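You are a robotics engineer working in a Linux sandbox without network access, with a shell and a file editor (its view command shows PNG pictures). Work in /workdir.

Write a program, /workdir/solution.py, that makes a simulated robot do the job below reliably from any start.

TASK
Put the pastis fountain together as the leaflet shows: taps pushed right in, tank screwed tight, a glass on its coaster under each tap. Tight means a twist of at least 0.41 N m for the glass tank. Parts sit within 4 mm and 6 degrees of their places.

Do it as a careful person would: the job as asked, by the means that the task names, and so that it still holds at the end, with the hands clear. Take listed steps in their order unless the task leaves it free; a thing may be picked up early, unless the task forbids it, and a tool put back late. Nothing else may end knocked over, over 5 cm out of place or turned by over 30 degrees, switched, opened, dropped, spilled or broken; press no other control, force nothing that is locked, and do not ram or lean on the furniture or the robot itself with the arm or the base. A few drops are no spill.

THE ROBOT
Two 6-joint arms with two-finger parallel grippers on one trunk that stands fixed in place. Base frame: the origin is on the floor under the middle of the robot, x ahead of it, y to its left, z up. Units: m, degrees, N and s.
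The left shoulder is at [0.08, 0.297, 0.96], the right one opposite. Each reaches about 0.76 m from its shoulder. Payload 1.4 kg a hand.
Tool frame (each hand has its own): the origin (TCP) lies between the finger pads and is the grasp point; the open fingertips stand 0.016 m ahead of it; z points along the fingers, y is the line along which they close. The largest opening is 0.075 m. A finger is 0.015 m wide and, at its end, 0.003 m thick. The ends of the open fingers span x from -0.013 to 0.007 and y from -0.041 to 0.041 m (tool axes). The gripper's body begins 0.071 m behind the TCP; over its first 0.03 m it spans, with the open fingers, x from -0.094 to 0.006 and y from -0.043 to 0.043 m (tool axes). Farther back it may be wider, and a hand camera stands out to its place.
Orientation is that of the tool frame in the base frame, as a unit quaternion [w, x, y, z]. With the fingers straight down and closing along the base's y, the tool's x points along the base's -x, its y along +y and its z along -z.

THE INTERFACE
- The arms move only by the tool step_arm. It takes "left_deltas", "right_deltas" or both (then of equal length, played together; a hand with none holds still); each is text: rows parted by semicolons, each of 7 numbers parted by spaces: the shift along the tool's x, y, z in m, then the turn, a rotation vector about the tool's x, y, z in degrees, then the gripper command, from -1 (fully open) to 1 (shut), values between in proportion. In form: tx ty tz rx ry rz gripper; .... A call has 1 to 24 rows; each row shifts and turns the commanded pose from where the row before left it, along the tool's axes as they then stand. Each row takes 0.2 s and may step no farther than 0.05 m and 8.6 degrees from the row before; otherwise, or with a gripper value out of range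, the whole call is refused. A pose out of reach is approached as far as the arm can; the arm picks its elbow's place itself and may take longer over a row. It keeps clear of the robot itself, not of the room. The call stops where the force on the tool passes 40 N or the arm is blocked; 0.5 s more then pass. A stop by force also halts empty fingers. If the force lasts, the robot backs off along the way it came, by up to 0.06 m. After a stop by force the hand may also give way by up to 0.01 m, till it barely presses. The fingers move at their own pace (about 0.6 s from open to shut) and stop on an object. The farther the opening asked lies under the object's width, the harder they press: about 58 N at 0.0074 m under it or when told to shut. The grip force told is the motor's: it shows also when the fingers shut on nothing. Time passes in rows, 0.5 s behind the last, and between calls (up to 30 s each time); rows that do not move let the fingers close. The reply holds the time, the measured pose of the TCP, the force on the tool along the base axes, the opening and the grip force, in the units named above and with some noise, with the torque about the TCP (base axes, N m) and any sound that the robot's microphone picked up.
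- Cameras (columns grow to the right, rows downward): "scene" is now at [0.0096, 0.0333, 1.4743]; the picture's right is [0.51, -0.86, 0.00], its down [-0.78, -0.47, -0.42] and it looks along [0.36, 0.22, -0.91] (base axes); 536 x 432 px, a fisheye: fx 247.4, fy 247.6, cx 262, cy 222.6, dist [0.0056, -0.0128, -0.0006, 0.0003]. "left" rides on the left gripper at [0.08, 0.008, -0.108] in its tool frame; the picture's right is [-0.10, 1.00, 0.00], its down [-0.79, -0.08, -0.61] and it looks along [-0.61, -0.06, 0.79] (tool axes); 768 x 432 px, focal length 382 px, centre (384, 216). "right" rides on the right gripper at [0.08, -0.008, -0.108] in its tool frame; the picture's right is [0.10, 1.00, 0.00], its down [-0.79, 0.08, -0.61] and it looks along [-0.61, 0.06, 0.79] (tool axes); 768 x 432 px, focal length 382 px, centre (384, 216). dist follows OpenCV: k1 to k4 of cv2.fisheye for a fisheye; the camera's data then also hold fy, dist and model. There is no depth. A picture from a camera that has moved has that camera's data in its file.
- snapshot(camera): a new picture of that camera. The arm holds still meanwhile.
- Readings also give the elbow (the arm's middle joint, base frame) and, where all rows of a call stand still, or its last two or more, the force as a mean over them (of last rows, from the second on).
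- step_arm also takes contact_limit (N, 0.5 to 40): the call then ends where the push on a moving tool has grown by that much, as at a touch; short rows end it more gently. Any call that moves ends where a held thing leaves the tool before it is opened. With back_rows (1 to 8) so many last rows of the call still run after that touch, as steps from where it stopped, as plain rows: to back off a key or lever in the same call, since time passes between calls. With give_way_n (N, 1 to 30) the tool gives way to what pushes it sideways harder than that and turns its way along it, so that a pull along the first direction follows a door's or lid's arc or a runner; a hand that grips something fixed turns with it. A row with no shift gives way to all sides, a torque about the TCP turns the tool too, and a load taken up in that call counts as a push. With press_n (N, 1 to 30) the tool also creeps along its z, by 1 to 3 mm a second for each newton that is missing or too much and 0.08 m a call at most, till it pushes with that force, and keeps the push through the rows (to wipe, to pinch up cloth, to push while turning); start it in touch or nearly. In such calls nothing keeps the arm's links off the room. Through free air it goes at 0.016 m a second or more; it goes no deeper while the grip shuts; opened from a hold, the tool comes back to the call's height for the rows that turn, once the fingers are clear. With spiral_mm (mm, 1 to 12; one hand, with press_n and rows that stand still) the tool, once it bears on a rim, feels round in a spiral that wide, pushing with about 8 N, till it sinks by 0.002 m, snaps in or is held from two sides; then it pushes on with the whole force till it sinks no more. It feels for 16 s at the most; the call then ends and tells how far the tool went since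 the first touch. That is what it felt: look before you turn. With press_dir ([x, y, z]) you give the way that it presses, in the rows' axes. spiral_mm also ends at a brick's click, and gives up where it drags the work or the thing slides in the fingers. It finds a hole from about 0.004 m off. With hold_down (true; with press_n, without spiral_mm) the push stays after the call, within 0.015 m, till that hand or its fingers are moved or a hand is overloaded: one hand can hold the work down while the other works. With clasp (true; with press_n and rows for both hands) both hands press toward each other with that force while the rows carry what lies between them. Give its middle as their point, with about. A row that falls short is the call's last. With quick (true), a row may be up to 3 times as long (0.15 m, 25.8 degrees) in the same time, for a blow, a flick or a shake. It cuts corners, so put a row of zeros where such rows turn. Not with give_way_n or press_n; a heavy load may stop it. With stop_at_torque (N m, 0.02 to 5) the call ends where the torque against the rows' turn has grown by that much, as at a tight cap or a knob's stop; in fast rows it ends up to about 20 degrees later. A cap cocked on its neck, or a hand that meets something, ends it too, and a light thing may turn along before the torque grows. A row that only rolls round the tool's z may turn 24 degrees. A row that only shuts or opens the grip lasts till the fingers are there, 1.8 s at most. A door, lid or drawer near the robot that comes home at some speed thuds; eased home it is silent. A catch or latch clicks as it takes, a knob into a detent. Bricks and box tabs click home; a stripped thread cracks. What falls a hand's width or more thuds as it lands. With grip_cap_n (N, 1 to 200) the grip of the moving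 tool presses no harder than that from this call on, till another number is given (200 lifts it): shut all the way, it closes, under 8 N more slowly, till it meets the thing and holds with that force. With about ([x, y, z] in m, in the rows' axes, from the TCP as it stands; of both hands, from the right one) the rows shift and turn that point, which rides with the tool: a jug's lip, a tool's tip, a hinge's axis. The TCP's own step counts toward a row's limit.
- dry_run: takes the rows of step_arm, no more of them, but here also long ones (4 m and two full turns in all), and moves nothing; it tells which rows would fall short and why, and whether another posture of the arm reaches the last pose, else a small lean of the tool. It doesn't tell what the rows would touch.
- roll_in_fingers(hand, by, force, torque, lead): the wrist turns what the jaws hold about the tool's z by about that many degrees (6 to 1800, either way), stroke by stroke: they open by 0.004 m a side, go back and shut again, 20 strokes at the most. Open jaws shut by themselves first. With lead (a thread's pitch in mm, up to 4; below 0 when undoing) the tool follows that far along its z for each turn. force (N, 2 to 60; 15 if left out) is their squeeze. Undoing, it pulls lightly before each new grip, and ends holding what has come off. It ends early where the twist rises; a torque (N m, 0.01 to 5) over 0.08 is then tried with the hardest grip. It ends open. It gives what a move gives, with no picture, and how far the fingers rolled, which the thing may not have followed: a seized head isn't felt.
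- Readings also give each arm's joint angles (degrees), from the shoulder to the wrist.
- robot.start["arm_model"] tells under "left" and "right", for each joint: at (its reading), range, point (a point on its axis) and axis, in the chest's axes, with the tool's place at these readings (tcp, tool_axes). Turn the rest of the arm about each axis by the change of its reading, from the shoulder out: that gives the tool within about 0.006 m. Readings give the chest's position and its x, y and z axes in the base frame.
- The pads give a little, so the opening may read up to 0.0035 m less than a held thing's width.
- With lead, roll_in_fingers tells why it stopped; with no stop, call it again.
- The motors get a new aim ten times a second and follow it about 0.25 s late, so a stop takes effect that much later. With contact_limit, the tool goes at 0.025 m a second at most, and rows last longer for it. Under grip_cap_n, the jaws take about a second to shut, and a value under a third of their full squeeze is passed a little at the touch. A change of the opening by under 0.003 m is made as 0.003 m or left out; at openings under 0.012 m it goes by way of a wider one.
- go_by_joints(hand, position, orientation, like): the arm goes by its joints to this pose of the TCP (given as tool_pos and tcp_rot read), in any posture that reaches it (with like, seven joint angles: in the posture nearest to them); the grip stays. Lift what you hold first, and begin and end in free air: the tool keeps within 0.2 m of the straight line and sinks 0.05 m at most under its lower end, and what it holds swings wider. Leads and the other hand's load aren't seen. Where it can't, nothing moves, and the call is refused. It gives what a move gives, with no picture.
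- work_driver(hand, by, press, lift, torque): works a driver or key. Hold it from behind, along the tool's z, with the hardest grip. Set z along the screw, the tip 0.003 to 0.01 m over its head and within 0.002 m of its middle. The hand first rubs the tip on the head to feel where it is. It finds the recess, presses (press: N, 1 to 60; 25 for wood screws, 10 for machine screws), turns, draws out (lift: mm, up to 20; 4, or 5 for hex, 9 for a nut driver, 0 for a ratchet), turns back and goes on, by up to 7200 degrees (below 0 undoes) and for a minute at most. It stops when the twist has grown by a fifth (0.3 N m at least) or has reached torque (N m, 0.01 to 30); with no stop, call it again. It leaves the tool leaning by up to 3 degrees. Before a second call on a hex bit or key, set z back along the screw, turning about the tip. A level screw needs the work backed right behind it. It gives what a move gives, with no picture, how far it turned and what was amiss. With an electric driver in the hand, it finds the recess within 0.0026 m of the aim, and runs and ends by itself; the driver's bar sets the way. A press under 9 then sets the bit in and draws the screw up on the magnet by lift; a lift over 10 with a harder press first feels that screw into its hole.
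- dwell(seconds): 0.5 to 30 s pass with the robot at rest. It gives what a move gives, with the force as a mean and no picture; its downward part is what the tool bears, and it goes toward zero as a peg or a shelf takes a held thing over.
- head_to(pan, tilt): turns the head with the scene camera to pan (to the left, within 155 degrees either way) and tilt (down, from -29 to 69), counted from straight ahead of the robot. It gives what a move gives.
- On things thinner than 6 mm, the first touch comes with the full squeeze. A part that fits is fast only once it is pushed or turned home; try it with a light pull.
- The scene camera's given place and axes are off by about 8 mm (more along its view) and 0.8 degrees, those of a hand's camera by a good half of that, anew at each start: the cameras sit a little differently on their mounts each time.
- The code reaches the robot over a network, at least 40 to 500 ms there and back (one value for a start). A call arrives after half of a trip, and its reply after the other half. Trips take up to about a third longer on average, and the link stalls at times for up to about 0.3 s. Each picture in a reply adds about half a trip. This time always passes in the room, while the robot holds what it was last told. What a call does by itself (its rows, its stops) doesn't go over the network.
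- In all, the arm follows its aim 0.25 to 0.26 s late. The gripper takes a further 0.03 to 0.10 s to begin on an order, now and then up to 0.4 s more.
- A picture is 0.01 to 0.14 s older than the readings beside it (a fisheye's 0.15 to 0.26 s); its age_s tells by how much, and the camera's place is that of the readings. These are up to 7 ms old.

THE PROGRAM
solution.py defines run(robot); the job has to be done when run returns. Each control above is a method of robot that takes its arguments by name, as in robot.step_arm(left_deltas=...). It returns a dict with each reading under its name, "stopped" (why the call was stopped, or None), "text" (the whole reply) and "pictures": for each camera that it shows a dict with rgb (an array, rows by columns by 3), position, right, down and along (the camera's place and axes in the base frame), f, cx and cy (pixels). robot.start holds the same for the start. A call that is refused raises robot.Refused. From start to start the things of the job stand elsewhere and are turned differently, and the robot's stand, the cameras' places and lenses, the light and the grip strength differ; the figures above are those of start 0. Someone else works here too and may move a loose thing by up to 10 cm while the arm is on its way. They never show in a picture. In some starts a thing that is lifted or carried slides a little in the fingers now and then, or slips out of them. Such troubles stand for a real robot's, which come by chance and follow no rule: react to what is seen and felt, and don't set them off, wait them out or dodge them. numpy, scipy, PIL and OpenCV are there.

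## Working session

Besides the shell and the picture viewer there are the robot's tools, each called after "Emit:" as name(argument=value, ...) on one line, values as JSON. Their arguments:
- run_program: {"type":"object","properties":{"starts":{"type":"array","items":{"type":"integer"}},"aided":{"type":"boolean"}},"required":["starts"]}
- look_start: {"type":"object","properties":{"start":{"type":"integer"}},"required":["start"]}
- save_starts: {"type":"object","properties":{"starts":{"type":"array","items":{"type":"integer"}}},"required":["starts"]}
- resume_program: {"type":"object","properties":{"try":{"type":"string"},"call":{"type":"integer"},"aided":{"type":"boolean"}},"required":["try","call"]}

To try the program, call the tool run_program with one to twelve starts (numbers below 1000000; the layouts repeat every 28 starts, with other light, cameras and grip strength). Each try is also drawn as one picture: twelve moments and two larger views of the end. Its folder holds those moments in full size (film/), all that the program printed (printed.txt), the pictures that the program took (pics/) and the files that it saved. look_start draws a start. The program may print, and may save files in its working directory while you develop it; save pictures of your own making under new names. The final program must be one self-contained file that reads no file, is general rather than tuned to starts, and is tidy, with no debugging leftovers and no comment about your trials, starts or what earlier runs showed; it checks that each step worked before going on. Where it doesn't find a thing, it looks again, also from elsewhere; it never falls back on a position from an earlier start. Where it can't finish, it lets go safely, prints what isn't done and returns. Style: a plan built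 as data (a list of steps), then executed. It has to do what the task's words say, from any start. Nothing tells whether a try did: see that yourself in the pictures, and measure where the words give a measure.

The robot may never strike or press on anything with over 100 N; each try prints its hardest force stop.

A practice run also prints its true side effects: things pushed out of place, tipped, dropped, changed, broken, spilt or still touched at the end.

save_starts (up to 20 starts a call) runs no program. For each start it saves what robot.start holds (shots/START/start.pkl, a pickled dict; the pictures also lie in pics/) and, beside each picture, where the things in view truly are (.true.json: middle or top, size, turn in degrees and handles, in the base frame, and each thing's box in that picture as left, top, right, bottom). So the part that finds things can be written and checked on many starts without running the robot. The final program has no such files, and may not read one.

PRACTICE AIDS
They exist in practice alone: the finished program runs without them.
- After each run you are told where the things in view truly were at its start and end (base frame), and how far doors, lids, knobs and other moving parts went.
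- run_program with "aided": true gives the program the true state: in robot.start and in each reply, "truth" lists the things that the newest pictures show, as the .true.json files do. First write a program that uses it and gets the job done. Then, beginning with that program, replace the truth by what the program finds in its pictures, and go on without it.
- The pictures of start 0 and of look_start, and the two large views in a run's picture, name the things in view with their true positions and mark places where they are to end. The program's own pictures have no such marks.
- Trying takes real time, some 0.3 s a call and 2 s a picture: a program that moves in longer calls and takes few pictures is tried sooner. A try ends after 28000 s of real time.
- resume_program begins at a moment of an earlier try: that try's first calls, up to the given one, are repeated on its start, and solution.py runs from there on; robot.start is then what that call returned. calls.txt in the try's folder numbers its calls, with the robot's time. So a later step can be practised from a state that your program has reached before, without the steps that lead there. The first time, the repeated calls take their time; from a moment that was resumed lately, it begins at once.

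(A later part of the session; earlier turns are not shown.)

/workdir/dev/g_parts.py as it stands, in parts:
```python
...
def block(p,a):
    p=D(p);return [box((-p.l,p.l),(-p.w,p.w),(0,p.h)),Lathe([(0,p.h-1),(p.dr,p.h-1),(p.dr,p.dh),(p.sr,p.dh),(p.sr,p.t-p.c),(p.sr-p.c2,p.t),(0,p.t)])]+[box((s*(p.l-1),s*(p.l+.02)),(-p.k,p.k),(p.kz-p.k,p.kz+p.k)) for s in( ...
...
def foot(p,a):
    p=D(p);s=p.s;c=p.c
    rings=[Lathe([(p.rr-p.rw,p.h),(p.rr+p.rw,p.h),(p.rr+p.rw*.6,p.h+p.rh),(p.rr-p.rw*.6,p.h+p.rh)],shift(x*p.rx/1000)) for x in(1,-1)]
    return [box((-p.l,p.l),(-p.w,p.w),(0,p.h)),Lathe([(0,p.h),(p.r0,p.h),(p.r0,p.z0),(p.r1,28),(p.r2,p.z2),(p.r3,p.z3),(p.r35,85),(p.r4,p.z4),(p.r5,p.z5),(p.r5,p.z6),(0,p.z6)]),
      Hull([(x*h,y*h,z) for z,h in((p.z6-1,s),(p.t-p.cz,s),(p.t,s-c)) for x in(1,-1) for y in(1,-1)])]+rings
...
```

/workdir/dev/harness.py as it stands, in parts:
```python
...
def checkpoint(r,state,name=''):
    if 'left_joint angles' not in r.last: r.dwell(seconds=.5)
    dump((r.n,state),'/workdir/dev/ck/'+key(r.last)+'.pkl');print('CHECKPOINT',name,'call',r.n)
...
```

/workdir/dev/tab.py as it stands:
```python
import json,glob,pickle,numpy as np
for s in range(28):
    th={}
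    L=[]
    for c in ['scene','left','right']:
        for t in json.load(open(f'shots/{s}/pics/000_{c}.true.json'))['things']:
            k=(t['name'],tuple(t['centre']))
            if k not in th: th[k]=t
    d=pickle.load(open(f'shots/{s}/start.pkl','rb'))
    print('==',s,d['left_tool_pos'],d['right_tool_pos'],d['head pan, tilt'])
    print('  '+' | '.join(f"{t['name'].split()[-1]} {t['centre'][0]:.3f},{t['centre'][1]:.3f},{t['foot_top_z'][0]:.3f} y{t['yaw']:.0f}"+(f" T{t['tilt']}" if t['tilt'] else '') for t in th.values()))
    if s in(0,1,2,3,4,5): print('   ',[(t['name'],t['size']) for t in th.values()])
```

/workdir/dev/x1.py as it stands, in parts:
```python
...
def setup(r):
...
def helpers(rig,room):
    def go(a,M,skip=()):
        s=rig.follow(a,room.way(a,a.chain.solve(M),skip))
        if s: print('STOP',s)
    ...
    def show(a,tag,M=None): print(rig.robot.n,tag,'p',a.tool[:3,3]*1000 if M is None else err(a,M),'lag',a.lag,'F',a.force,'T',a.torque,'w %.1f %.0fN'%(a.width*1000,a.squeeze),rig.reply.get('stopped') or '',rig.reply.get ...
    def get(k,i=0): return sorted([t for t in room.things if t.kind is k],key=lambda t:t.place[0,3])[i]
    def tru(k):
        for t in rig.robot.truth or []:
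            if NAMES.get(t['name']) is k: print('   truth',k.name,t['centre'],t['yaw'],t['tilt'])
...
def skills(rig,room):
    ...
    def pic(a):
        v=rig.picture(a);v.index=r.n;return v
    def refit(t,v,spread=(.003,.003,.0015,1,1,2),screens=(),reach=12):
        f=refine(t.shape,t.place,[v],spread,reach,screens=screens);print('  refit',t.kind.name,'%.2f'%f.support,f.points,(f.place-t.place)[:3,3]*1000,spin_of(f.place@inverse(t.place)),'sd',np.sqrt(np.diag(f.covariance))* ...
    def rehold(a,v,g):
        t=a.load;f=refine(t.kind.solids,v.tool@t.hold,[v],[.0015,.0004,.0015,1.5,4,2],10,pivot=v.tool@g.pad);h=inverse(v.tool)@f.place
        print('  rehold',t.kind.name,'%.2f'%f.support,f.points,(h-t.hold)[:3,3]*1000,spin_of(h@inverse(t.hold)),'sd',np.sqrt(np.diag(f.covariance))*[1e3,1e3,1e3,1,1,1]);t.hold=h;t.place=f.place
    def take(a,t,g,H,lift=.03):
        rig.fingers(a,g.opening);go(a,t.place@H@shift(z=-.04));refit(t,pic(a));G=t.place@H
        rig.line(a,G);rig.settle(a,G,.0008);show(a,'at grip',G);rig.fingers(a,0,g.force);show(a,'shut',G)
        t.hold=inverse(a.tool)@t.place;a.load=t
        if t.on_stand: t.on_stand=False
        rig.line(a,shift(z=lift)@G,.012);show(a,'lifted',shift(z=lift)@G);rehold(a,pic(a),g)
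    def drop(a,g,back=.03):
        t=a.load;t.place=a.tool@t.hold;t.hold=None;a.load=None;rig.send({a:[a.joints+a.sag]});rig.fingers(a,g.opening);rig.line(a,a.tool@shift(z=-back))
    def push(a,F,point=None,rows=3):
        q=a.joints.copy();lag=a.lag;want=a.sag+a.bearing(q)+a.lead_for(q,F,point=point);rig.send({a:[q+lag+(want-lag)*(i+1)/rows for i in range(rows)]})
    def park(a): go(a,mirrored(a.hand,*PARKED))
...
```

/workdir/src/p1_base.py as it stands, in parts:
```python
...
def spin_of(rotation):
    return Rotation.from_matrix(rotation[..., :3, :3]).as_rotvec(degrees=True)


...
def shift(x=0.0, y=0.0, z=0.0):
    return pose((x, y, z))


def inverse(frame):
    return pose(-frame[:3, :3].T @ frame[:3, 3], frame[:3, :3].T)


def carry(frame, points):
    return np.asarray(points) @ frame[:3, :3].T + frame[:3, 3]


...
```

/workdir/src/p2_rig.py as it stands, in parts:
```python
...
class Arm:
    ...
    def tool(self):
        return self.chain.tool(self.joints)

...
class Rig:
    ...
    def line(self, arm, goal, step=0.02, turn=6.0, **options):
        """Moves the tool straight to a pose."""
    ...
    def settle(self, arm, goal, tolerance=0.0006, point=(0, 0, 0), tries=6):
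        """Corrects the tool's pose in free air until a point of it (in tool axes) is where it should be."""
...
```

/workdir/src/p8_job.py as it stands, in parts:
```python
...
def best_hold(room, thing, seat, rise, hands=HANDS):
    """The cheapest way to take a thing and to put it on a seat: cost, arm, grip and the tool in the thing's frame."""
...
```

View /workdir/start0/pics/000_scene.png

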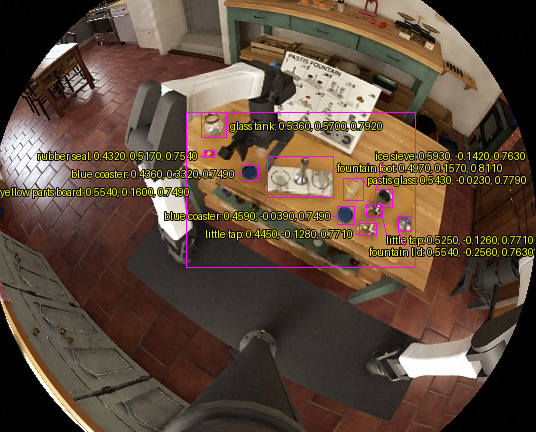

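```bash
cd /workdir && python3 dev/tab.py; ls runs/011_start23 runs/011_start23/pics runs/002_start1 runs/002_start1/* | head -80; cat dev/mm.py dev/crop.py
```

```text
== 0 [0.3394, 0.2438, 0.9695] [0.2827, -0.4311, 0.9668] [30.9, 65.2]
  foot 0.497,0.157,0.742 y-63 | coaster 0.436,0.332,0.742 y-89 | coaster 0.459,-0.039,0.742 y127 | glass 0.535,0.341,0.742 y-89 | glass 0.543,-0.023,0.742 y-89 | block 0.511,0.451,0.742 y-11 | tap 0.445,-0.128,0.749 y-89 | tap 0.525,-0.126,0.749 y-89 | seal 0.432,0.517,0.752 y-89 | sieve 0.593,-0.142,0.742 y-18 | lid 0.554,-0.256,0.742 y66 | tank 0.536,0.570,0.742 y116 | board 0.554,0.160,0.730 y-89
    [('fountain foot', [0.236, 0.104, 0.139]), ('blue coaster', [0.058, 0.058, 0.014]), ('blue coaster', [0.058, 0.058, 0.014]), ('pastis glass', [0.056, 0.056, 0.074]), ('pastis glass', [0.056, 0.056, 0.074]), ('tap block', [0.056, 0.031, 0.04]), ('little tap', [0.065, 0.026, 0.044]), ('little tap', [0.065, 0.026, 0.044]), ('rubber seal', [0.037, 0.037, 0.005]), ('ice sieve', [0.057, 0.057, 0.043]), ('fountain lid', [0.059, 0.059, 0.042]), ('glass tank', [0.094, 0.094, 0.1]), ('yellow parts board', [0.88, 0.33, 0.039])]
== 1 [0.2526, 0.4765, 0.9665] [0.3101, -0.1264, 0.9913] [20.9, 65.4]
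  foot 0.534,0.138,0.742 y-90 | coaster 0.427,0.350,0.742 y-94 | coaster 0.420,-0.009,0.742 y-2 | glass 0.532,0.351,0.742 y49 | glass 0.533,-0.044,0.742 y-90 | block 0.440,0.448,0.742 y-171 | tap 0.433,-0.146,0.749 y-90 | tap 0.513,-0.147,0.749 y-90 | seal 0.437,0.499,0.752 y-90 | sieve 0.523,-0.322,0.725 y73 T20 | lid 0.426,-0.281,0.742 y-66 | tank 0.573,0.500,0.742 y126 | board 0.549,0.138,0.730 y-90
    [('fountain foot', [0.236, 0.104, 0.139]), ('blue coaster', [0.058, 0.058, 0.014]), ('blue coaster', [0.058, 0.058, 0.014]), ('pastis glass', [0.056, 0.056, 0.074]), ('pastis glass', [0.056, 0.056, 0.074]), ('tap block', [0.056, 0.031, 0.04]), ('little tap', [0.065, 0.026, 0.044]), ('little tap', [0.065, 0.026, 0.044]), ('rubber seal', [0.037, 0.037, 0.005]), ('ice sieve', [0.057, 0.057, 0.043]), ('fountain lid', [0.059, 0.059, 0.042]), ('glass tank', [0.094, 0.094, 0.1]), ('yellow parts board', [0.88, 0.33, 0.039])]
== 2 [0.289, 0.1685, 1.0092] [0.3219, -0.0928, 0.9677] [28.9, 42.1]
  foot 0.502,0.175,0.742 y-90 | coaster 0.360,0.265,0.742 y144 | coaster 0.392,0.032,0.742 y107 | glass 0.548,0.376,0.742 y-115 | glass 0.479,-0.025,0.742 y2 | tap 0.402,-0.110,0.749 y-90 | tap 0.482,-0.110,0.749 y-90 | seal 0.402,0.535,0.752 y-90 | sieve 0.503,-0.283,0.725 y168 T22 | lid 0.380,-0.236,0.742 y86 | tank 0.544,0.480,0.742 y91 | board 0.517,0.175,0.730 y-90
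    [('fountain foot', [0.236, 0.104, 0.139]), ('blue coaster', [0.058, 0.058, 0.014]), ('blue coaster', [0.058, 0.058, 0.014]), ('pastis glass', [0.056, 0.056, 0.074]), ('pastis glass', [0.056, 0.056, 0.074]), ('little tap', [0.065, 0.026, 0.044]), ('little tap', [0.065, 0.026, 0.044]), ('rubber seal', [0.037, 0.037, 0.005]), ('ice sieve', [0.057, 0.057, 0.043]), ('fountain lid', [0.059, 0.059, 0.042]), ('glass tank', [0.094, 0.094, 0.1]), ('yellow parts board', [0.88, 0.33, 0.039])]
== 3 [0.282, 0.4387, 0.9684] [0.3426, -0.1921, 0.9689] [-3.8, 57.1]
  foot 0.461,0.017,0.742 y-1 | coaster 0.349,0.241,0.726 y-106 T26 | coaster 0.347,-0.138,0.729 y93 T23 | glass 0.502,0.207,0.742 y-90 | glass 0.544,-0.107,0.742 y-176 | block 0.401,0.451,0.742 y99 | tap 0.402,-0.260,0.749 y-90 | tap 0.482,-0.260,0.749 y-90 | seal 0.402,0.385,0.752 y-90 | sieve 0.334,-0.240,0.726 y97 T23 | lid 0.551,-0.279,0.742 y122 | tank 0.526,0.386,0.742 y-80 | board 0.517,0.025,0.730 y-90
    [('fountain foot', [0.236, 0.104, 0.139]), ('blue coaster', [0.058, 0.058, 0.014]), ('blue coaster', [0.058, 0.058, 0.014]), ('pastis glass', [0.056, 0.056, 0.074]), ('pastis glass', [0.056, 0.056, 0.074]), ('tap block', [0.056, 0.031, 0.04]), ('little tap', [0.065, 0.026, 0.044]), ('little tap', [0.065, 0.026, 0.044]), ('rubber seal', [0.037, 0.037, 0.005]), ('ice sieve', [0.057, 0.057, 0.043]), ('fountain lid', [0.059, 0.059, 0.042]), ('glass tank', [0.094, 0.094, 0.1]), ('yellow parts board', [0.88, 0.33, 0.039])]
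== 4 [0.2532, 0.4756, 0.967] [0.3084, -0.127, 0.9701] [17.9, 67.3]
  foot 0.502,0.121,0.742 y-1 | coaster 0.355,0.297,0.742 y-34 | coaster 0.354,-0.006,0.742 y-134 | glass 0.512,0.292,0.742 y-18 | glass 0.502,-0.007,0.742 y-90 | block 0.465,0.606,0.742 y-38 | tap 0.402,-0.110,0.749 y-90 | tap 0.482,-0.110,0.749 y-90 | seal 0.402,0.535,0.752 y-90 | lid 0.336,-0.264,0.726 y-6 T23 | tank 0.507,0.485,0.742 y-90 | board 0.517,0.175,0.730 y-90
    [('fountain foot', [0.236, 0.104, 0.139]), ('blue coaster', [0.058, 0.058, 0.014]), ('blue coaster', [0.058, 0.058, 0.014]), ('pastis glass', [0.056, 0.056, 0.074]), ('pastis glass', [0.056, 0.056, 0.074]), ('tap block', [0.056, 0.031, 0.04]), ('little tap', [0.065, 0.026, 0.044]), ('little tap', [0.065, 0.026, 0.044]), ('rubber seal', [0.037, 0.037, 0.005]), ('fountain lid', [0.059, 0.059, 0.042]), ('glass tank', [0.094, 0.094, 0.1]), ('yellow parts board', [0.88, 0.33, 0.039])]
== 5 [0.2839, 0.4258, 0.9687] [0.3488, -0.1878, 0.9689] [-19.9, 68.8]
  foot 0.499,0.036,0.742 y155 | coaster 0.293,0.128,0.727 y-160 T20 | coaster 0.315,-0.071,0.742 y134 | glass 0.452,0.207,0.742 y-90 | glass 0.468,-0.144,0.742 y-18 | block 0.346,0.244,0.742 y-84 | tap 0.352,-0.260,0.749 y-90 | tap 0.432,-0.260,0.749 y-90 | seal 0.352,0.385,0.752 y-90 | sieve 0.431,-0.394,0.742 y141 | lid 0.494,-0.288,0.742 y-90 | tank 0.457,0.335,0.742 y-90 | board 0.467,0.025,0.730 y-90
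    [('fountain foot', [0.236, 0.104, 0.139]), ('blue coaster', [0.058, 0.058, 0.014]), ('blue coaster', [0.058, 0.058, 0.014]), ('pastis glass', [0.056, 0.056, 0.074]), ('pastis glass', [0.056, 0.056, 0.074]), ('tap block', [0.056, 0.031, 0.04]), ('little tap', [0.065, 0.026, 0.044]), ('little tap', [0.065, 0.026, 0.044]), ('rubber seal', [0.037, 0.037, 0.005]), ('ice sieve', [0.057, 0.057, 0.043]), ('fountain lid', [0.059, 0.059, 0.042]), ('glass tank', [0.094, 0.094, 0.1]), ('yellow parts board', [0.88, 0.33, 0.039])]
== 6 [0.2553, 0.4734, 0.9665] [0.2701, -0.4515, 0.9691] [33.1, 65.0]
  foot 0.480,0.113,0.742 y-2 | coaster 0.343,0.372,0.725 y-50 T20 | coaster 0.402,-0.050,0.742 y-90 | glass 0.520,0.301,0.742 y13 | glass 0.545,-0.066,0.742 y71 | block 0.440,0.555,0.742 y56 | tap 0.402,-0.160,0.749 y-90 | tap 0.482,-0.160,0.749 y-90 | seal 0.402,0.485,0.752 y-90 | sieve 0.522,-0.252,0.742 y-62 | lid 0.407,-0.297,0.742 y135 | tank 0.491,0.456,0.742 y-93
== 7 [0.2882, 0.1704, 1.0196] [0.2682, -0.0572, 0.9688] [12.1, 53.7]
  foot 0.499,0.202,0.742 y110 | coaster 0.311,0.340,0.742 y12 | coaster 0.310,0.016,0.742 y-160 | glass 0.482,0.389,0.742 y-178 | glass 0.490,-0.028,0.742 y-4 | block 0.328,0.249,0.742 y-2 | tap 0.352,-0.110,0.749 y-90 | tap 0.432,-0.110,0.749 y-90 | seal 0.352,0.535,0.752 y-90 | sieve 0.436,-0.258,0.742 y-19 | lid 0.334,-0.277,0.721 y-146 T29 | tank 0.481,0.501,0.742 y153 | board 0.467,0.175,0.730 y-90
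== 8 [0.2674, 0.4545, 0.9663] [0.31, -0.122, 1.0013] [0.4, 33.2]
  foot 0.539,0.086,0.742 y-89 | coaster 0.426,0.250,0.742 y27 | coaster 0.434,0.027,0.742 y-12 | glass 0.578,0.294,0.742 y41 | glass 0.595,-0.093,0.742 y-15 | block 0.479,0.368,0.742 y-111 | tap 0.447,-0.201,0.749 y-89 | tap 0.527,-0.199,0.749 y-89 | seal 0.430,0.444,0.752 y-89 | sieve 0.544,-0.368,0.723 y108 T28 | lid 0.449,-0.301,0.742 y-89 | tank 0.571,0.478,0.742 y-59 | board 0.554,0.087,0.730 y-89
== 9 [0.275, 0.4436, 1.0096] [0.2484, -0.4807, 0.9723] [25.1, 48.1]
  foot 0.570,0.055,0.742 y-81 | coaster 0.435,0.159,0.742 y-26 | coaster 0.394,-0.009,0.725 y-39 T22 | glass 0.567,0.237,0.742 y-96 | glass 0.552,-0.136,0.742 y-179 | block 0.428,0.290,0.742 y38 | tap 0.452,-0.210,0.749 y-90 | tap 0.532,-0.210,0.749 y-90 | seal 0.452,0.435,0.752 y-90 | sieve 0.579,-0.381,0.723 y-154 T25 | lid 0.409,-0.106,0.742 y104 | tank 0.589,0.405,0.742 y92
== 10 [0.2979, 0.1521, 0.9695] [0.3122, -0.1096, 0.9706] [20.0, 41.3]
  foot 0.528,0.138,0.742 y102 | coaster 0.399,0.395,0.742 y-98 | coaster 0.383,-0.054,0.742 y96 | glass 0.502,0.307,0.742 y-90 | glass 0.502,-0.057,0.742 y-90 | block 0.361,0.222,0.742 y24 | tap 0.402,-0.160,0.749 y-90 | tap 0.482,-0.160,0.749 y-90 | seal 0.402,0.485,0.752 y-90 | sieve 0.448,-0.296,0.742 y-23 | lid 0.340,-0.252,0.726 y94 T28 | tank 0.530,0.448,0.742 y160 | board 0.517,0.125,0.730 y-90
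== 11 [0.2536, 0.4738, 0.9687] [0.3126, -0.1141, 0.9693] [-17.1, 68.8]
  foot 0.489,0.133,0.742 y-29 | coaster 0.446,0.289,0.742 y-90 | coaster 0.404,-0.078,0.742 y49 | glass 0.560,0.311,0.742 y-112 | glass 0.589,-0.066,0.742 y-117 | block 0.445,0.384,0.742 y-90 | tap 0.450,-0.171,0.749 y-90 | tap 0.530,-0.171,0.749 y-90 | seal 0.444,0.474,0.752 y-90 | sieve 0.545,-0.270,0.742 y-90 | lid 0.466,-0.322,0.742 y-94 | tank 0.580,0.444,0.742 y28 | board 0.562,0.115,0.730 y-90
== 12 [0.2752, 0.4416, 0.9676] [0.3312, -0.2132, 0.9687] [13.4, 43.2]
  foot 0.587,0.033,0.742 y1 | coaster 0.422,0.354,0.742 y-42 | coaster 0.393,-0.032,0.727 y107 T20 | glass 0.552,0.257,0.742 y-90 | glass 0.547,-0.085,0.742 y95 | block 0.427,0.492,0.742 y157 | tap 0.452,-0.210,0.749 y-90 | tap 0.532,-0.210,0.749 y-90 | seal 0.452,0.435,0.752 y-90 | sieve 0.506,-0.350,0.742 y176 | lid 0.417,-0.298,0.742 y152 | tank 0.599,0.420,0.742 y124 | board 0.567,0.075,0.730 y-90
== 13 [0.2237, 0.5014, 0.9997] [0.2674, -0.0602, 0.9688] [9.3, 35.6]
  foot 0.572,0.232,0.742 y164 | coaster 0.406,0.368,0.742 y-134 | coaster 0.397,0.060,0.724 y-45 T26 | glass 0.560,0.421,0.742 y-178 | glass 0.562,0.103,0.742 y172 | block 0.388,0.196,0.730 y41 T20 | tap 0.451,-0.099,0.749 y-90 | tap 0.531,-0.098,0.749 y-90 | seal 0.446,0.546,0.752 y-90 | lid 0.428,-0.243,0.742 y117 | tank 0.548,0.603,0.742 y127 | board 0.564,0.187,0.730 y-90
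== 14 [0.3158, 0.1052, 0.9702] [0.2462, -0.4826, 0.9667] [5.1, 62.7]
  foot 0.578,0.033,0.742 y18 | coaster 0.419,0.188,0.742 y151 | coaster 0.389,-0.095,0.742 y52 | glass 0.506,-0.133,0.742 y-44 | block 0.436,0.360,0.742 y-148 | tap 0.433,-0.218,0.749 y-90 | tap 0.513,-0.219,0.749 y-90 | seal 0.437,0.427,0.752 y-90 | sieve 0.468,-0.346,0.742 y-16 | lid 0.584,-0.237,0.742 y-66 | tank 0.542,0.376,0.742 y-90 | board 0.550,0.066,0.730 y-90
== 15 [0.3083, 0.126, 0.9696] [0.2995, -0.1469, 0.9691] [26.1, 68.8]
  foot 0.597,0.071,0.742 y95 | coaster 0.433,0.258,0.742 y-15 | coaster 0.389,-0.110,0.726 y115 T21 | glass 0.556,0.306,0.742 y-97 | glass 0.576,-0.128,0.742 y-114 | block 0.465,0.086,0.742 y93 | tap 0.446,-0.218,0.749 y-90 | tap 0.526,-0.219,0.749 y-90 | seal 0.450,0.427,0.752 y-90 | sieve 0.568,-0.319,0.742 y107 | lid 0.450,-0.350,0.742 y108 | tank 0.574,0.475,0.742 y-67 | board 0.563,0.066,0.730 y-90
== 16 [0.3061, 0.2476, 0.9685] [0.2951, -0.4159, 0.9676] [6.7, 44.4]
  foot 0.414,0.232,0.742 y178 | coaster 0.326,0.346,0.742 y-105 | coaster 0.308,0.028,0.742 y-179 | glass 0.452,0.357,0.742 y-90 | glass 0.475,-0.019,0.742 y-165 | block 0.308,0.600,0.742 y125 | tap 0.352,-0.110,0.749 y-90 | tap 0.432,-0.110,0.749 y-90 | seal 0.352,0.535,0.752 y-90 | sieve 0.454,-0.235,0.742 y-168 | lid 0.322,-0.228,0.742 y44 | tank 0.472,0.528,0.742 y-87 | board 0.467,0.175,0.730 y-90
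== 17 [0.2494, 0.4783, 1.0209] [0.3154, -0.1062, 0.9697] [28.3, 68.8]
  foot 0.495,0.115,0.742 y-2 | coaster 0.422,0.345,0.742 y-70 | coaster 0.415,-0.005,0.742 y132 | glass 0.515,0.301,0.742 y73 | glass 0.533,0.006,0.742 y-90 | block 0.395,0.493,0.742 y175 | tap 0.433,-0.097,0.749 y-90 | tap 0.513,-0.097,0.749 y-90 | seal 0.431,0.548,0.752 y-90 | lid 0.423,-0.265,0.726 y-176 T27 | tank 0.529,0.441,0.742 y101 | board 0.547,0.188,0.730 y-90
== 18 [0.2808, 0.4327, 0.966] [0.2825, -0.1773, 0.9978] [11.5, 68.8]
  foot 0.491,0.030,0.742 y103 | coaster 0.369,0.088,0.742 y-93 | coaster 0.357,-0.062,0.742 y-124 | glass 0.529,0.231,0.742 y64 | glass 0.496,-0.172,0.742 y174 | block 0.382,0.469,0.730 y-128 T21 | tap 0.383,-0.265,0.749 y-91 | tap 0.463,-0.266,0.749 y-91 | seal 0.391,0.380,0.752 y-91 | sieve 0.519,-0.354,0.742 y56 | lid 0.379,-0.159,0.742 y174 | tank 0.395,0.281,0.742 y69 | board 0.502,0.019,0.730 y-91
== 19 [0.2686, 0.458, 0.9683] [0.2587, -0.4689, 0.9674] [-16.4, 45.0]
  foot 0.524,0.126,0.742 y-172 | coaster 0.404,0.252,0.742 y147 | coaster 0.423,0.007,0.742 y-72 | glass 0.586,0.235,0.742 y177 | glass 0.543,-0.110,0.742 y-89 | block 0.520,0.482,0.742 y-30 | tap 0.445,-0.215,0.749 y-89 | tap 0.525,-0.214,0.749 y-89 | seal 0.431,0.430,0.752 y-89 | sieve 0.544,-0.341,0.742 y104 | lid 0.413,-0.302,0.742 y175 | tank 0.574,0.344,0.742 y-115
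== 20 [0.2579, 0.4703, 0.9674] [0.309, -0.1298, 0.9691] [31.8, 66.6]
  foot 0.592,0.116,0.742 y151 | coaster 0.434,0.346,0.742 y153 | coaster 0.397,0.012,0.726 y-27 T23 | glass 0.552,0.307,0.742 y-90 | glass 0.552,-0.057,0.742 y-90 | block 0.409,0.223,0.742 y-92 | tap 0.452,-0.160,0.749 y-90 | tap 0.532,-0.160,0.749 y-90 | seal 0.452,0.485,0.752 y-90 | lid 0.419,-0.309,0.742 y22 | tank 0.566,0.528,0.742 y-49 | board 0.567,0.125,0.730 y-90
== 21 [0.2856, 0.4286, 0.9662] [0.3214, -0.228, 0.9682] [6.5, 62.1]
  foot 0.493,0.013,0.742 y-91 | coaster 0.353,0.147,0.742 y-163 | coaster 0.373,-0.132,0.742 y167 | glass 0.496,0.205,0.742 y126 | glass 0.520,-0.164,0.742 y155 | block 0.481,0.429,0.742 y-30 | tap 0.388,-0.270,0.749 y-91 | tap 0.468,-0.271,0.749 y-91 | seal 0.400,0.375,0.752 y-91 | sieve 0.532,-0.344,0.742 y-112 | lid 0.391,-0.406,0.742 y-154 | tank 0.504,0.323,0.742 y-91 | board 0.508,0.013,0.730 y-91
== 22 [0.2482, 0.4818, 1.027] [0.2777, -0.4462, 0.9683] [-12.5, 43.8]
  foot 0.550,0.150,0.742 y-175 | coaster 0.459,0.299,0.742 y135 | coaster 0.450,0.010,0.742 y41 | glass 0.593,0.355,0.742 y-54 | glass 0.628,-0.078,0.742 y16 | block 0.484,0.437,0.742 y-90 | tap 0.482,-0.118,0.749 y-90 | tap 0.562,-0.119,0.749 y-90 | seal 0.484,0.527,0.752 y-90 | sieve 0.571,-0.287,0.721 y-153 T30 | lid 0.449,-0.231,0.742 y-133 | tank 0.581,0.501,0.742 y124
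== 23 [0.2849, 0.428, 0.9679] [0.3409, -0.2006, 0.9681] [16.0, 62.1]
  foot 0.502,0.025,0.742 y-90 | coaster 0.380,0.102,0.742 y-75 | coaster 0.345,-0.056,0.728 y171 T22 | glass 0.544,0.202,0.742 y41 | glass 0.502,-0.157,0.742 y-90 | block 0.462,0.462,0.742 y-78 | tap 0.402,-0.260,0.749 y-90 | tap 0.482,-0.260,0.749 y-90 | seal 0.402,0.385,0.752 y-90 | sieve 0.542,-0.383,0.742 y-36 | lid 0.425,-0.178,0.742 y73 | tank 0.507,0.335,0.742 y-90 | board 0.517,0.025,0.730 y-90
== 24 [0.3478, 0.2794, 0.9679] [0.2635, -0.0639, 0.9686] [6.8, 65.5]
  foot 0.508,0.194,0.742 y7 | coaster 0.404,0.316,0.742 y132 | coaster 0.361,0.058,0.742 y31 | glass 0.515,0.413,0.742 y122 | glass 0.501,0.068,0.742 y-176 | block 0.398,0.406,0.742 y111 | tap 0.395,-0.106,0.749 y-90 | tap 0.475,-0.106,0.749 y-90 | seal 0.399,0.539,0.752 y-90 | sieve 0.501,-0.192,0.742 y118 | lid 0.347,-0.273,0.727 y-90 T26 | tank 0.505,0.515,0.742 y-1 | board 0.512,0.179,0.730 y-90
== 25 [0.2854, 0.4271, 0.9669] [0.3101, -0.2423, 0.994] [-15.4, 68.8]
  foot 0.498,0.054,0.742 y-151 | coaster 0.307,0.128,0.742 y-109 | coaster 0.330,-0.113,0.742 y-102 | glass 0.484,0.211,0.742 y-38 | glass 0.501,-0.202,0.742 y-34 | block 0.363,0.477,0.730 y143 T21 | tap 0.352,-0.260,0.749 y-90 | tap 0.432,-0.260,0.749 y-90 | seal 0.352,0.385,0.752 y-90 | sieve 0.445,-0.434,0.723 y128 T21 | lid 0.290,-0.364,0.722 y148 T29 | tank 0.490,0.350,0.742 y-129 | board 0.467,0.025,0.730 y-90
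== 26 [0.323, 0.2244, 0.9674] [0.2868, -0.4202, 0.9642] [2.2, 56.2]
  foot 0.494,0.178,0.742 y-90 | coaster 0.394,0.353,0.742 y-90 | coaster 0.359,0.034,0.742 y66 | glass 0.515,-0.018,0.742 y109 | block 0.355,0.289,0.742 y-10 | tap 0.394,-0.107,0.749 y-90 | tap 0.474,-0.107,0.749 y-90 | seal 0.394,0.538,0.752 y-90 | sieve 0.533,-0.136,0.742 y172 | lid 0.516,-0.243,0.742 y114 | tank 0.516,0.579,0.742 y87 | board 0.509,0.178,0.730 y-90
== 27 [0.2214, 0.5056, 0.9669] [0.2663, -0.058, 0.9691] [4.6, 68.8]
  foot 0.537,0.235,0.742 y-115 | coaster 0.354,0.425,0.742 y79 | coaster 0.351,0.063,0.742 y161 | glass 0.519,0.413,0.742 y1 | glass 0.497,0.033,0.742 y134 | block 0.385,0.186,0.742 y-135 | tap 0.383,-0.095,0.749 y-91 | tap 0.463,-0.096,0.749 y-91 | seal 0.391,0.550,0.752 y-91 | sieve 0.380,-0.235,0.742 y-30 | lid 0.531,-0.098,0.742 y-127 | tank 0.487,0.524,0.742 y-26 | board 0.502,0.188,0.730 y-91
runs/002_start1:
pics

runs/002_start1/pics:
000_left.json
000_left.png
000_right.json
000_right.png
000_scene.json
000_scene.png

runs/011_start23:
calls.txt
film
film.png
log.pkl
pics
printed.txt
solution.py

runs/011_start23/pics:
067_left.json
067_left.png
074_left.json
074_left.png
077_left.json
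077_left.png
086_left.json
086_left.png
105_left.json
105_left.png
110_left.json
110_left.png
import sys,cv2,numpy as np
# usage: mm.py out cols scale rot files...
out,cols,sc,rot=sys.argv[1],int(sys.argv[2]),float(sys.argv[3]),int(sys.argv[4])
ims=[]
for f in sys.argv[5:]:
    im=cv2.imread(f)
    if rot: im=im[::-1,::-1].copy()
    if im.shape[1]!=768: 
        c=np.zeros((432,768,3),np.uint8); h,w=min(432,im.shape[0]),min(768,im.shape[1]); c[:h,:w]=im[:h,:w]; im=c
    im=cv2.resize(im,None,fx=sc,fy=sc,interpolation=cv2.INTER_CUBIC if sc>1 else cv2.INTER_AREA)
    cv2.putText(im,f.split('/')[-1][:-4],(5,18),0,0.55,(0,255,255),2)
    ims.append(im)
while len(ims)%cols: ims.append(np.zeros_like(ims[0]))
cv2.imwrite(out,np.vstack([np.hstack(ims[i:i+cols]) for i in range(0,len(ims),cols)]))
import sys,cv2,numpy as np
# crop.py out rot cols size  file:x:y:half ...   (x,y in the displayed orientation)
out,rot,cols,size=sys.argv[1],int(sys.argv[2]),int(sys.argv[3]),int(sys.argv[4])
ims=[]
for a in sys.argv[5:]:
    f,x,y,h=a.split(':');x,y,h=int(x),int(y),int(h)
    im=cv2.imread(f)
    if rot: im=im[::-1,::-1]
    im=cv2.copyMakeBorder(im,h,h,h,h,0)[y:y+2*h,x:x+2*h]
    im=cv2.resize(im,(size,size),interpolation=cv2.INTER_CUBIC);cv2.putText(im,f.split('/')[-1][:-4],(5,15),0,0.45,(0,255,255),1)
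    ims.append(im)
while len(ims)%cols: ims.append(np.zeros_like(ims[0]))
cv2.imwrite(out,np.vstack([np.hstack(ims[i:i+cols]) for i in range(0,len(ims),cols)]))
```

```bash
cd /workdir && ls runs/004_start0/pics runs/005_start23/pics | grep png | tr '\n' ' '; cat runs/011_start23/printed.txt | tail -40
```

```text
000_left.png 000_right.png 000_scene.png 002_left.png 004_left.png 007_left.png 009_left.png 011_left.png 014_left.png 016_left.png 018_left.png 021_left.png 023_left.png 025_right.png 028_right.png 000_left.png 000_right.png 000_scene.png 036_right.png 039_right.png 041_right.png 043_right.png 048_right.png 050_right.png 055_right.png 057_right.png 062_right.png 064_right.png 069_right.png 071_right.png 076_right.png 080_right.png 086_left.png 089_left.png 094_left.png 096_left.png 101_left.png 103_left.png 108_left.png 113_left.png 117_left.png 122_left.png 127_left.png 131_left.png 136_left.png 141_left.png 143_left.png 145_scene.png 1.8062089801405163 0.056 [[-0.   -1.    0.   -0.  ]
 [-0.87  0.    0.5  -0.  ]
 [-0.5   0.   -0.87  0.02]
 [ 0.    0.    0.    1.  ]]
  refit block 0.57 262 [ 2.16 -0.13 -0.47] [ 0.53  0.26 -0.19] sd [0.19 0.38 0.26 0.35 0.39 0.6 ]
57 at grip p [-0.6  -0.44  0.06  0.02 -0.13  0.02] lag [ 0.14  0.25 -0.32 -0.23  0.25  0.07] F [ 1.1  1.1 -1. ] T [-0.01  0.06  0.04] w 75.1 0N  
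58 shut p [-0.79 -0.02 -0.17  0.24 -0.01  0.11] lag [ 0.1   0.21 -0.3  -0.23 -0.03  0.07] F [-0.7 -0.5 -0.8] T [-0.07  0.02  0.  ] w 56.0 35N  
59 lifted p [-2.07  0.44 -3.78 -0.03  0.29  0.11] lag [ 0.06 -1.58 -1.18 -0.24 -0.42 -0.14] F [ 0.2  0.4 -4.5] T [-0.01 -0.03  0.02] w 56.0 34N  
  rehold block 0.60 240 [-0.61 -0.01 -0.3 ] [ 0.16 -0.84  0.04] sd [0.17 0.1  0.25 0.61 0.29 0.47]
   truth block [0.461, 0.461, 0.788] -78.0 1
  rehold block 0.60 241 [-0.15 -0.06  0.3 ] [0.11 0.15 0.07] sd [0.17 0.1  0.25 0.6  0.29 0.46]
  refit foot 0.71 327 [ 0.29 -1.63  1.38] [-0.19 -0.26 -0.13] sd [0.23 0.43 0.49 0.08 0.1  0.12]
  rehold block 0.59 241 [-0.02 -0.    0.07] [-0.04  0.03 -0.03] sd [0.18 0.1  0.26 0.6  0.29 0.46]
  refit foot 0.66 348 [ 0.49 -0.22  0.7 ] [-0.01 -0.14  0.01] sd [0.16 0.35 0.39 0.08 0.08 0.1 ]
   truth block [0.5, 0.026, 0.904] -90.0 0
76 over p [-0.13 -0.05 19.62  0.07  0.17  0.02] lag [ 0.21 -0.56 -0.05 -1.61  0.46  0.01] F [ 0.5  0.4 -2.2] T [ 0.02  0.04 -0.03] w 56.0 34N  
CHECKPOINT over peg call 76
77 down p [ 0.75  0.5   9.4   0.03 -0.23 -0.14] lag [ 0.26 -1.33 -0.49 -1.06  0.4  -0.07] F [ 7.9 -5.  -1.2] T [0.03 0.06 0.08] w 56.0 35N  
78 down p [ 0.14 -0.51  5.2  -0.06 -0.22  0.12] lag [ 0.37 -0.07  0.12 -1.76 -0.14  0.29] F [ 1.2  0.4 -0.1] T [ 0.01  0.06 -0.02] w 56.0 35N  
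79 down p [ 0.74  0.41 -0.87  0.02 -0.24  0.05] lag [ 0.04 -0.06  0.08 -1.69 -0.14 -0.27] F [-3.   1.6  0.2] T [0.08 0.06 0.03] w 56.0 34N  
80 F4 p [-0.04  0.07 -0.91  0.07 -0.19 -0.03] lag [ 0.15  0.67  0.19  0.4  -0.17  0.06] F [-1.3  0.4  0.6] T [0.04 0.01 0.01] w 56.0 35N  
81 F7 p [-0.44  0.08 -1.22  0.14 -0.14 -0.15] lag [ 0.2   1.72  0.89  1.63 -0.59  0.16] F [ 2.3 -0.3  6.6] T [-0.06  0.07  0.01] w 56.0 34N  
82 F10 p [-0.68  0.3  -2.11  0.19 -0.06 -0.14] lag [ 0.23  2.75  1.56  2.84 -1.04  0.07] F [0.1 0.8 6.6] T [-0.04  0.09  0.  ] w 56.0 35N  
83 F14 p [-1.2   0.42 -2.63  0.24  0.01 -0.16] lag [ 0.21  4.28  2.41  4.39 -1.62  0.08] F [-0.4  1.3 11.4] T [-0.08  0.05  0.  ] w 56.0 34N  
84 F20 p [-2.54  1.79 -4.78  0.48  0.27 -0.22] lag [ 0.26  6.5   3.37  6.83 -2.51  0.2 ] F [-3.   2.6 16.5] T [-0.24 -0.33 -0.06] w 55.7 34N  
85 F26 p [-4.58  3.35 -7.51  0.82  0.76 -0.21] lag [ 0.24  8.52  4.86  8.68 -3.4   0.15] F [-0.2  0.9 22.8] T [-0.27 -0.31 -0.04] w 56.0 35N  
86 F0 p [ 0.31  0.38 -1.42  0.12 -0.84 -0.04] lag [ 0.14 -0.37 -0.52  0.01  0.02 -0.05] F [-3.4  2.7 -1.2] T [-0.11 -0.06 -0.02] w 56.0 35N  
  rehold block 0.57 238 [ 0.1   0.05 -0.62] [-0.12  1.4  -0.02] sd [0.18 0.1  0.26 0.59 0.29 0.45]
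   truth block [0.502, 0.025, 0.884] -90.0 0
taken
CHECKPOINT pressed call 88
89 pull3 p [ 0.93 -0.53  0.34  0.08  0.18  0.01] lag [ 0.14 -1.73 -1.53 -2.04  0.78  0.05] F [-3.1  2.2 -4.3] T [ 0.   -0.03  0.  ] w 56.0 34N  
90 pull6 p [ 1.12 -1.    8.45 -0.2  -0.48 -0.19] lag [ 0.16 -2.1  -2.   -3.92  1.27  0.24] F [-5.   2.9 -5. ] T [-0.08  0.04 -0.01] w 56.0 34N  
   truth block [0.502, 0.025, 0.892] -90.0 1
   truth foot [0.502, 0.025, 0.811] -90.0 0
```

View /workdir/runs/011_start23/film.png

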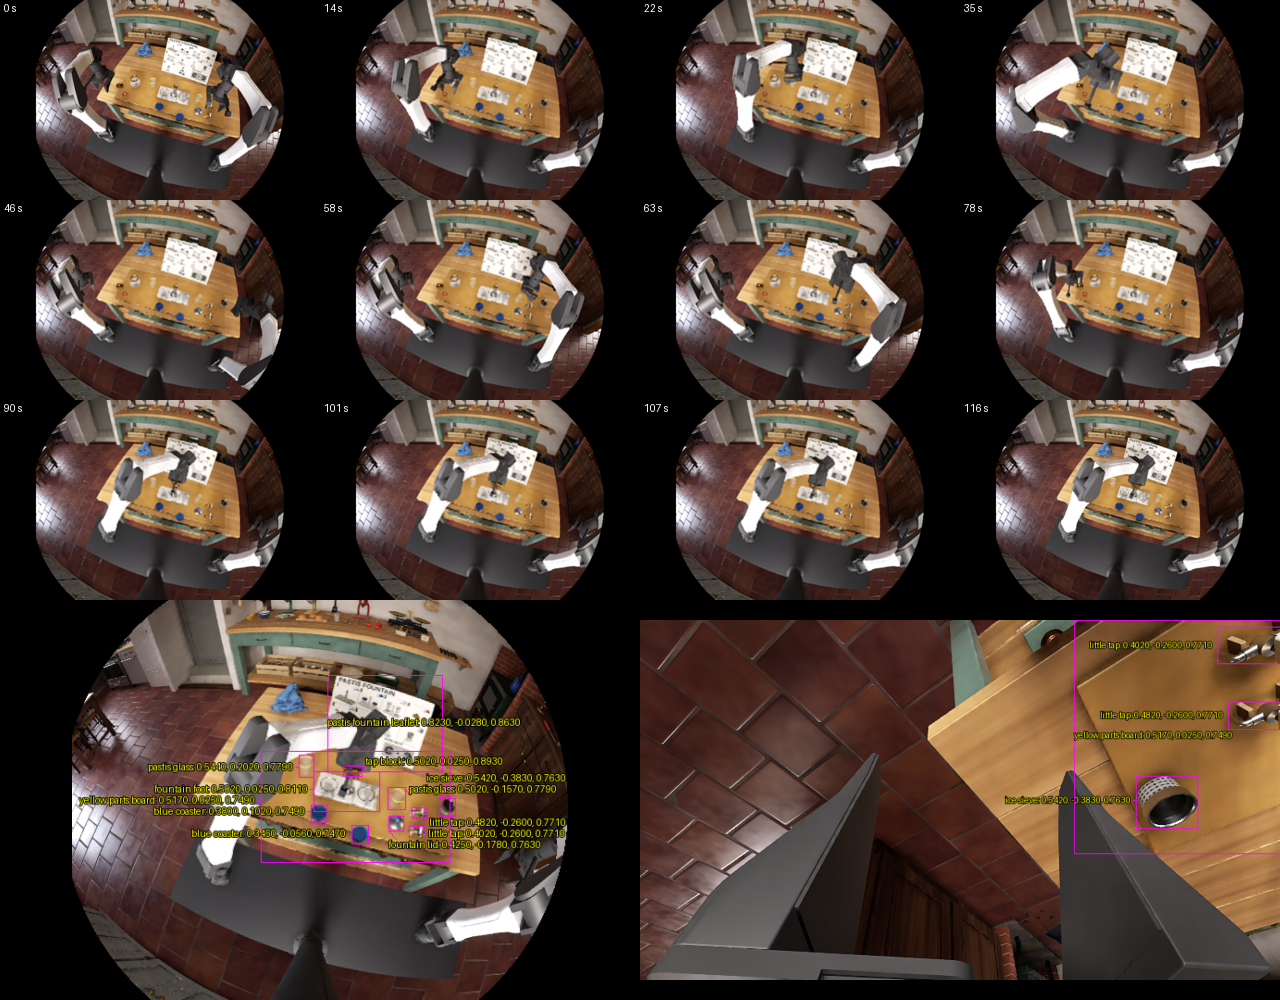

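```bash
cd /workdir && python3 dev/mm.py dev/a.png 3 0.62 1 runs/004_start0/pics/0{02,04,07,09,11,14,16,18,21,23}_left.png runs/004_start0/pics/02{5,8}_right.png
```

```text
(no output)
```

View /workdir/dev/a.png

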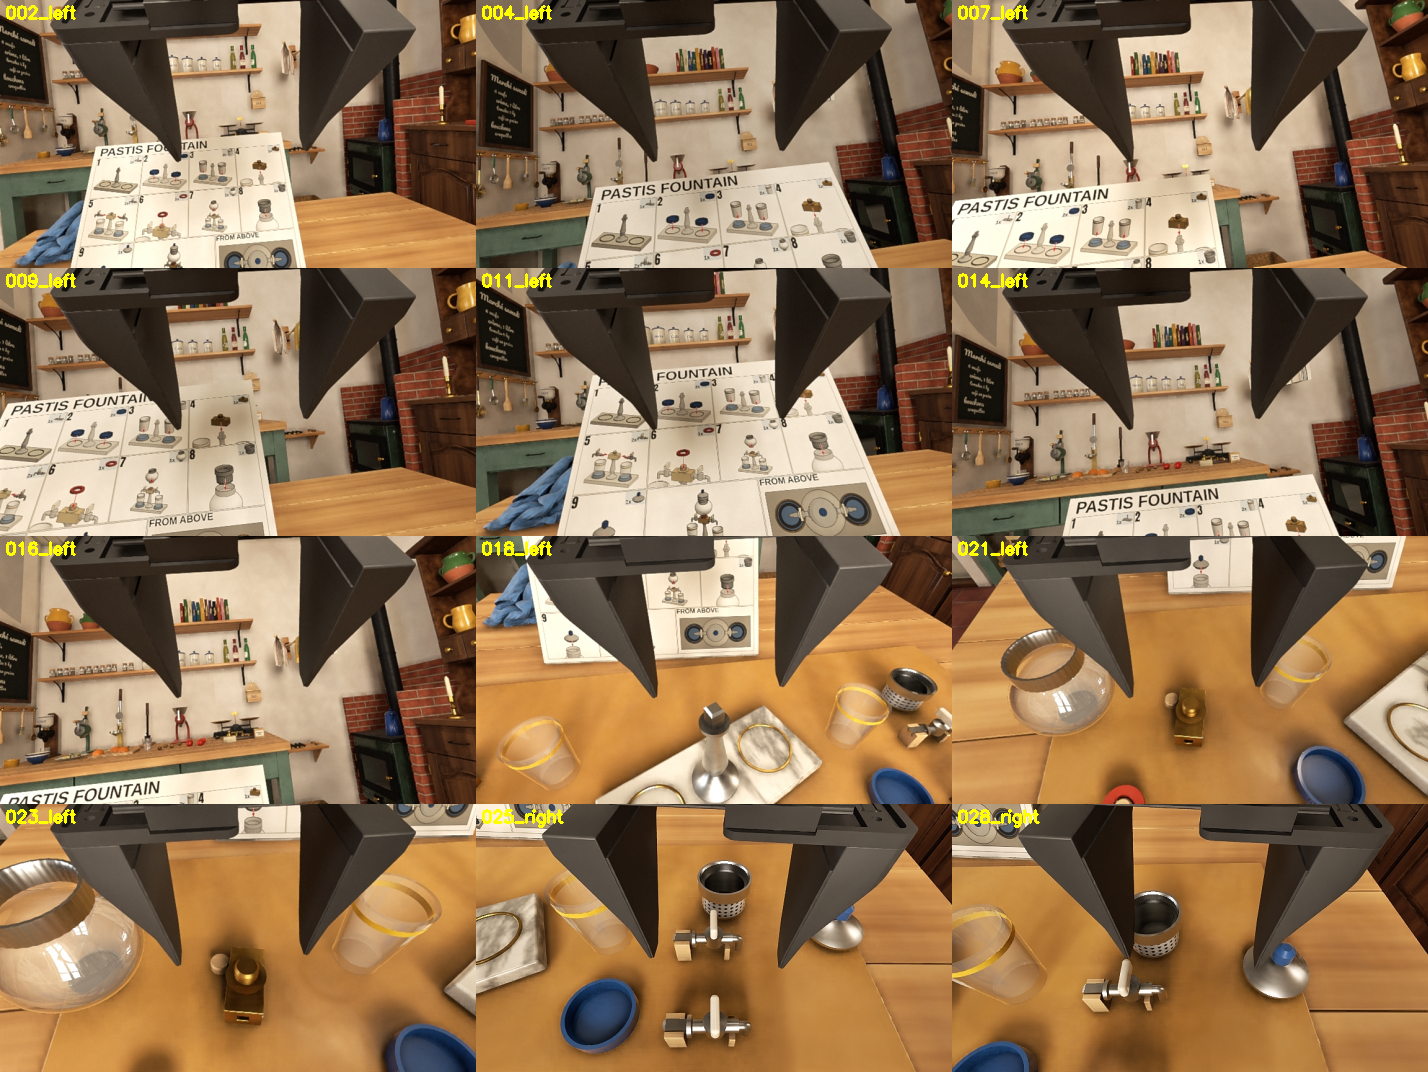

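```bash
cd /workdir
cat > solution.py <<'E'
import sys;sys.path.insert(0,'/workdir/dev')
from x1 import *
@wrapped
def run(r):
    rig,room,g=setup(r);go,err,show,get,tru=helpers(rig,room);pic,refit,rehold,take,drop,push,park=skills(rig,room)
    L,R=rig.arms['left'],rig.arms['right'];foot=get(FOOT);block=get(BLOCK)
    drop(L,g);block.place=foot.place@shift(z=.122);park(L)
    tap=get(TAP);ends=[block.place@t@shift(.028,0,.012) for t in BLOCK.turns];i=int(np.argmin([e[1,3] for e in ends]));seat=BLOCK.turns[i]@shift(.028,0,.012)
    c,a,g,H=best_hold(room,tap,block.place@seat@shift(.02),.02,['right']);print(c,g.width,H)
    take(a,tap,g,H);tru(TAP)
    goal=lambda h,z=0: block.place@seat@shift(h,0,z)@inverse(tap.hold)
    def rel(): 
        M=inverse(block.place@seat)@a.tool@tap.hold;return np.r_[M[:3,3]*1000,spin_of(M)]
    go(a,goal(.03,.004));v=pic(a);rehold(a,v,g);refit(block,v,(.002,.002,.002,.6,.6,1.5),tap.solids)
    pt=carry(tap.hold,[-.017,0,0])
    rig.line(a,goal(.022));rig.settle(a,goal(.021),point=pt);v=pic(a);rehold(a,v,g);refit(block,v,(.001,.001,.001,.4,.4,1),tap.solids);tru(TAP)
    rig.settle(a,goal(.0185),.0005,point=pt);show(a,'before',goal(0));print(rel());checkpoint(r,(rig,room,g,seat),'before hole')
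    for h in (.013,.008,.003,-.002):
        rig.line(a,goal(h),free=False);show(a,'in %g'%h,goal(0));print('   rel',rel())
    v=pic(a);rehold(a,v,g);refit(block,v,(.002,.002,.001,1,1,1),tap.solids);tru(TAP);tru(BLOCK);print('   rel',rel())
    checkpoint(r,(rig,room,g,seat),'in hole')
    d=-(block.place@seat)[:3,0]
    for F in (3,5,7,9):
        push(a,F*d,a.tool[:3,3]);show(a,'F%d'%F,goal(0));print('   rel',rel())
    v=pic(a);tru(TAP);tru(BLOCK)
    push(a,0*d);show(a,'F0',goal(0));v=pic(a);tru(TAP);tru(BLOCK)
E
```

```text
(no output)
```

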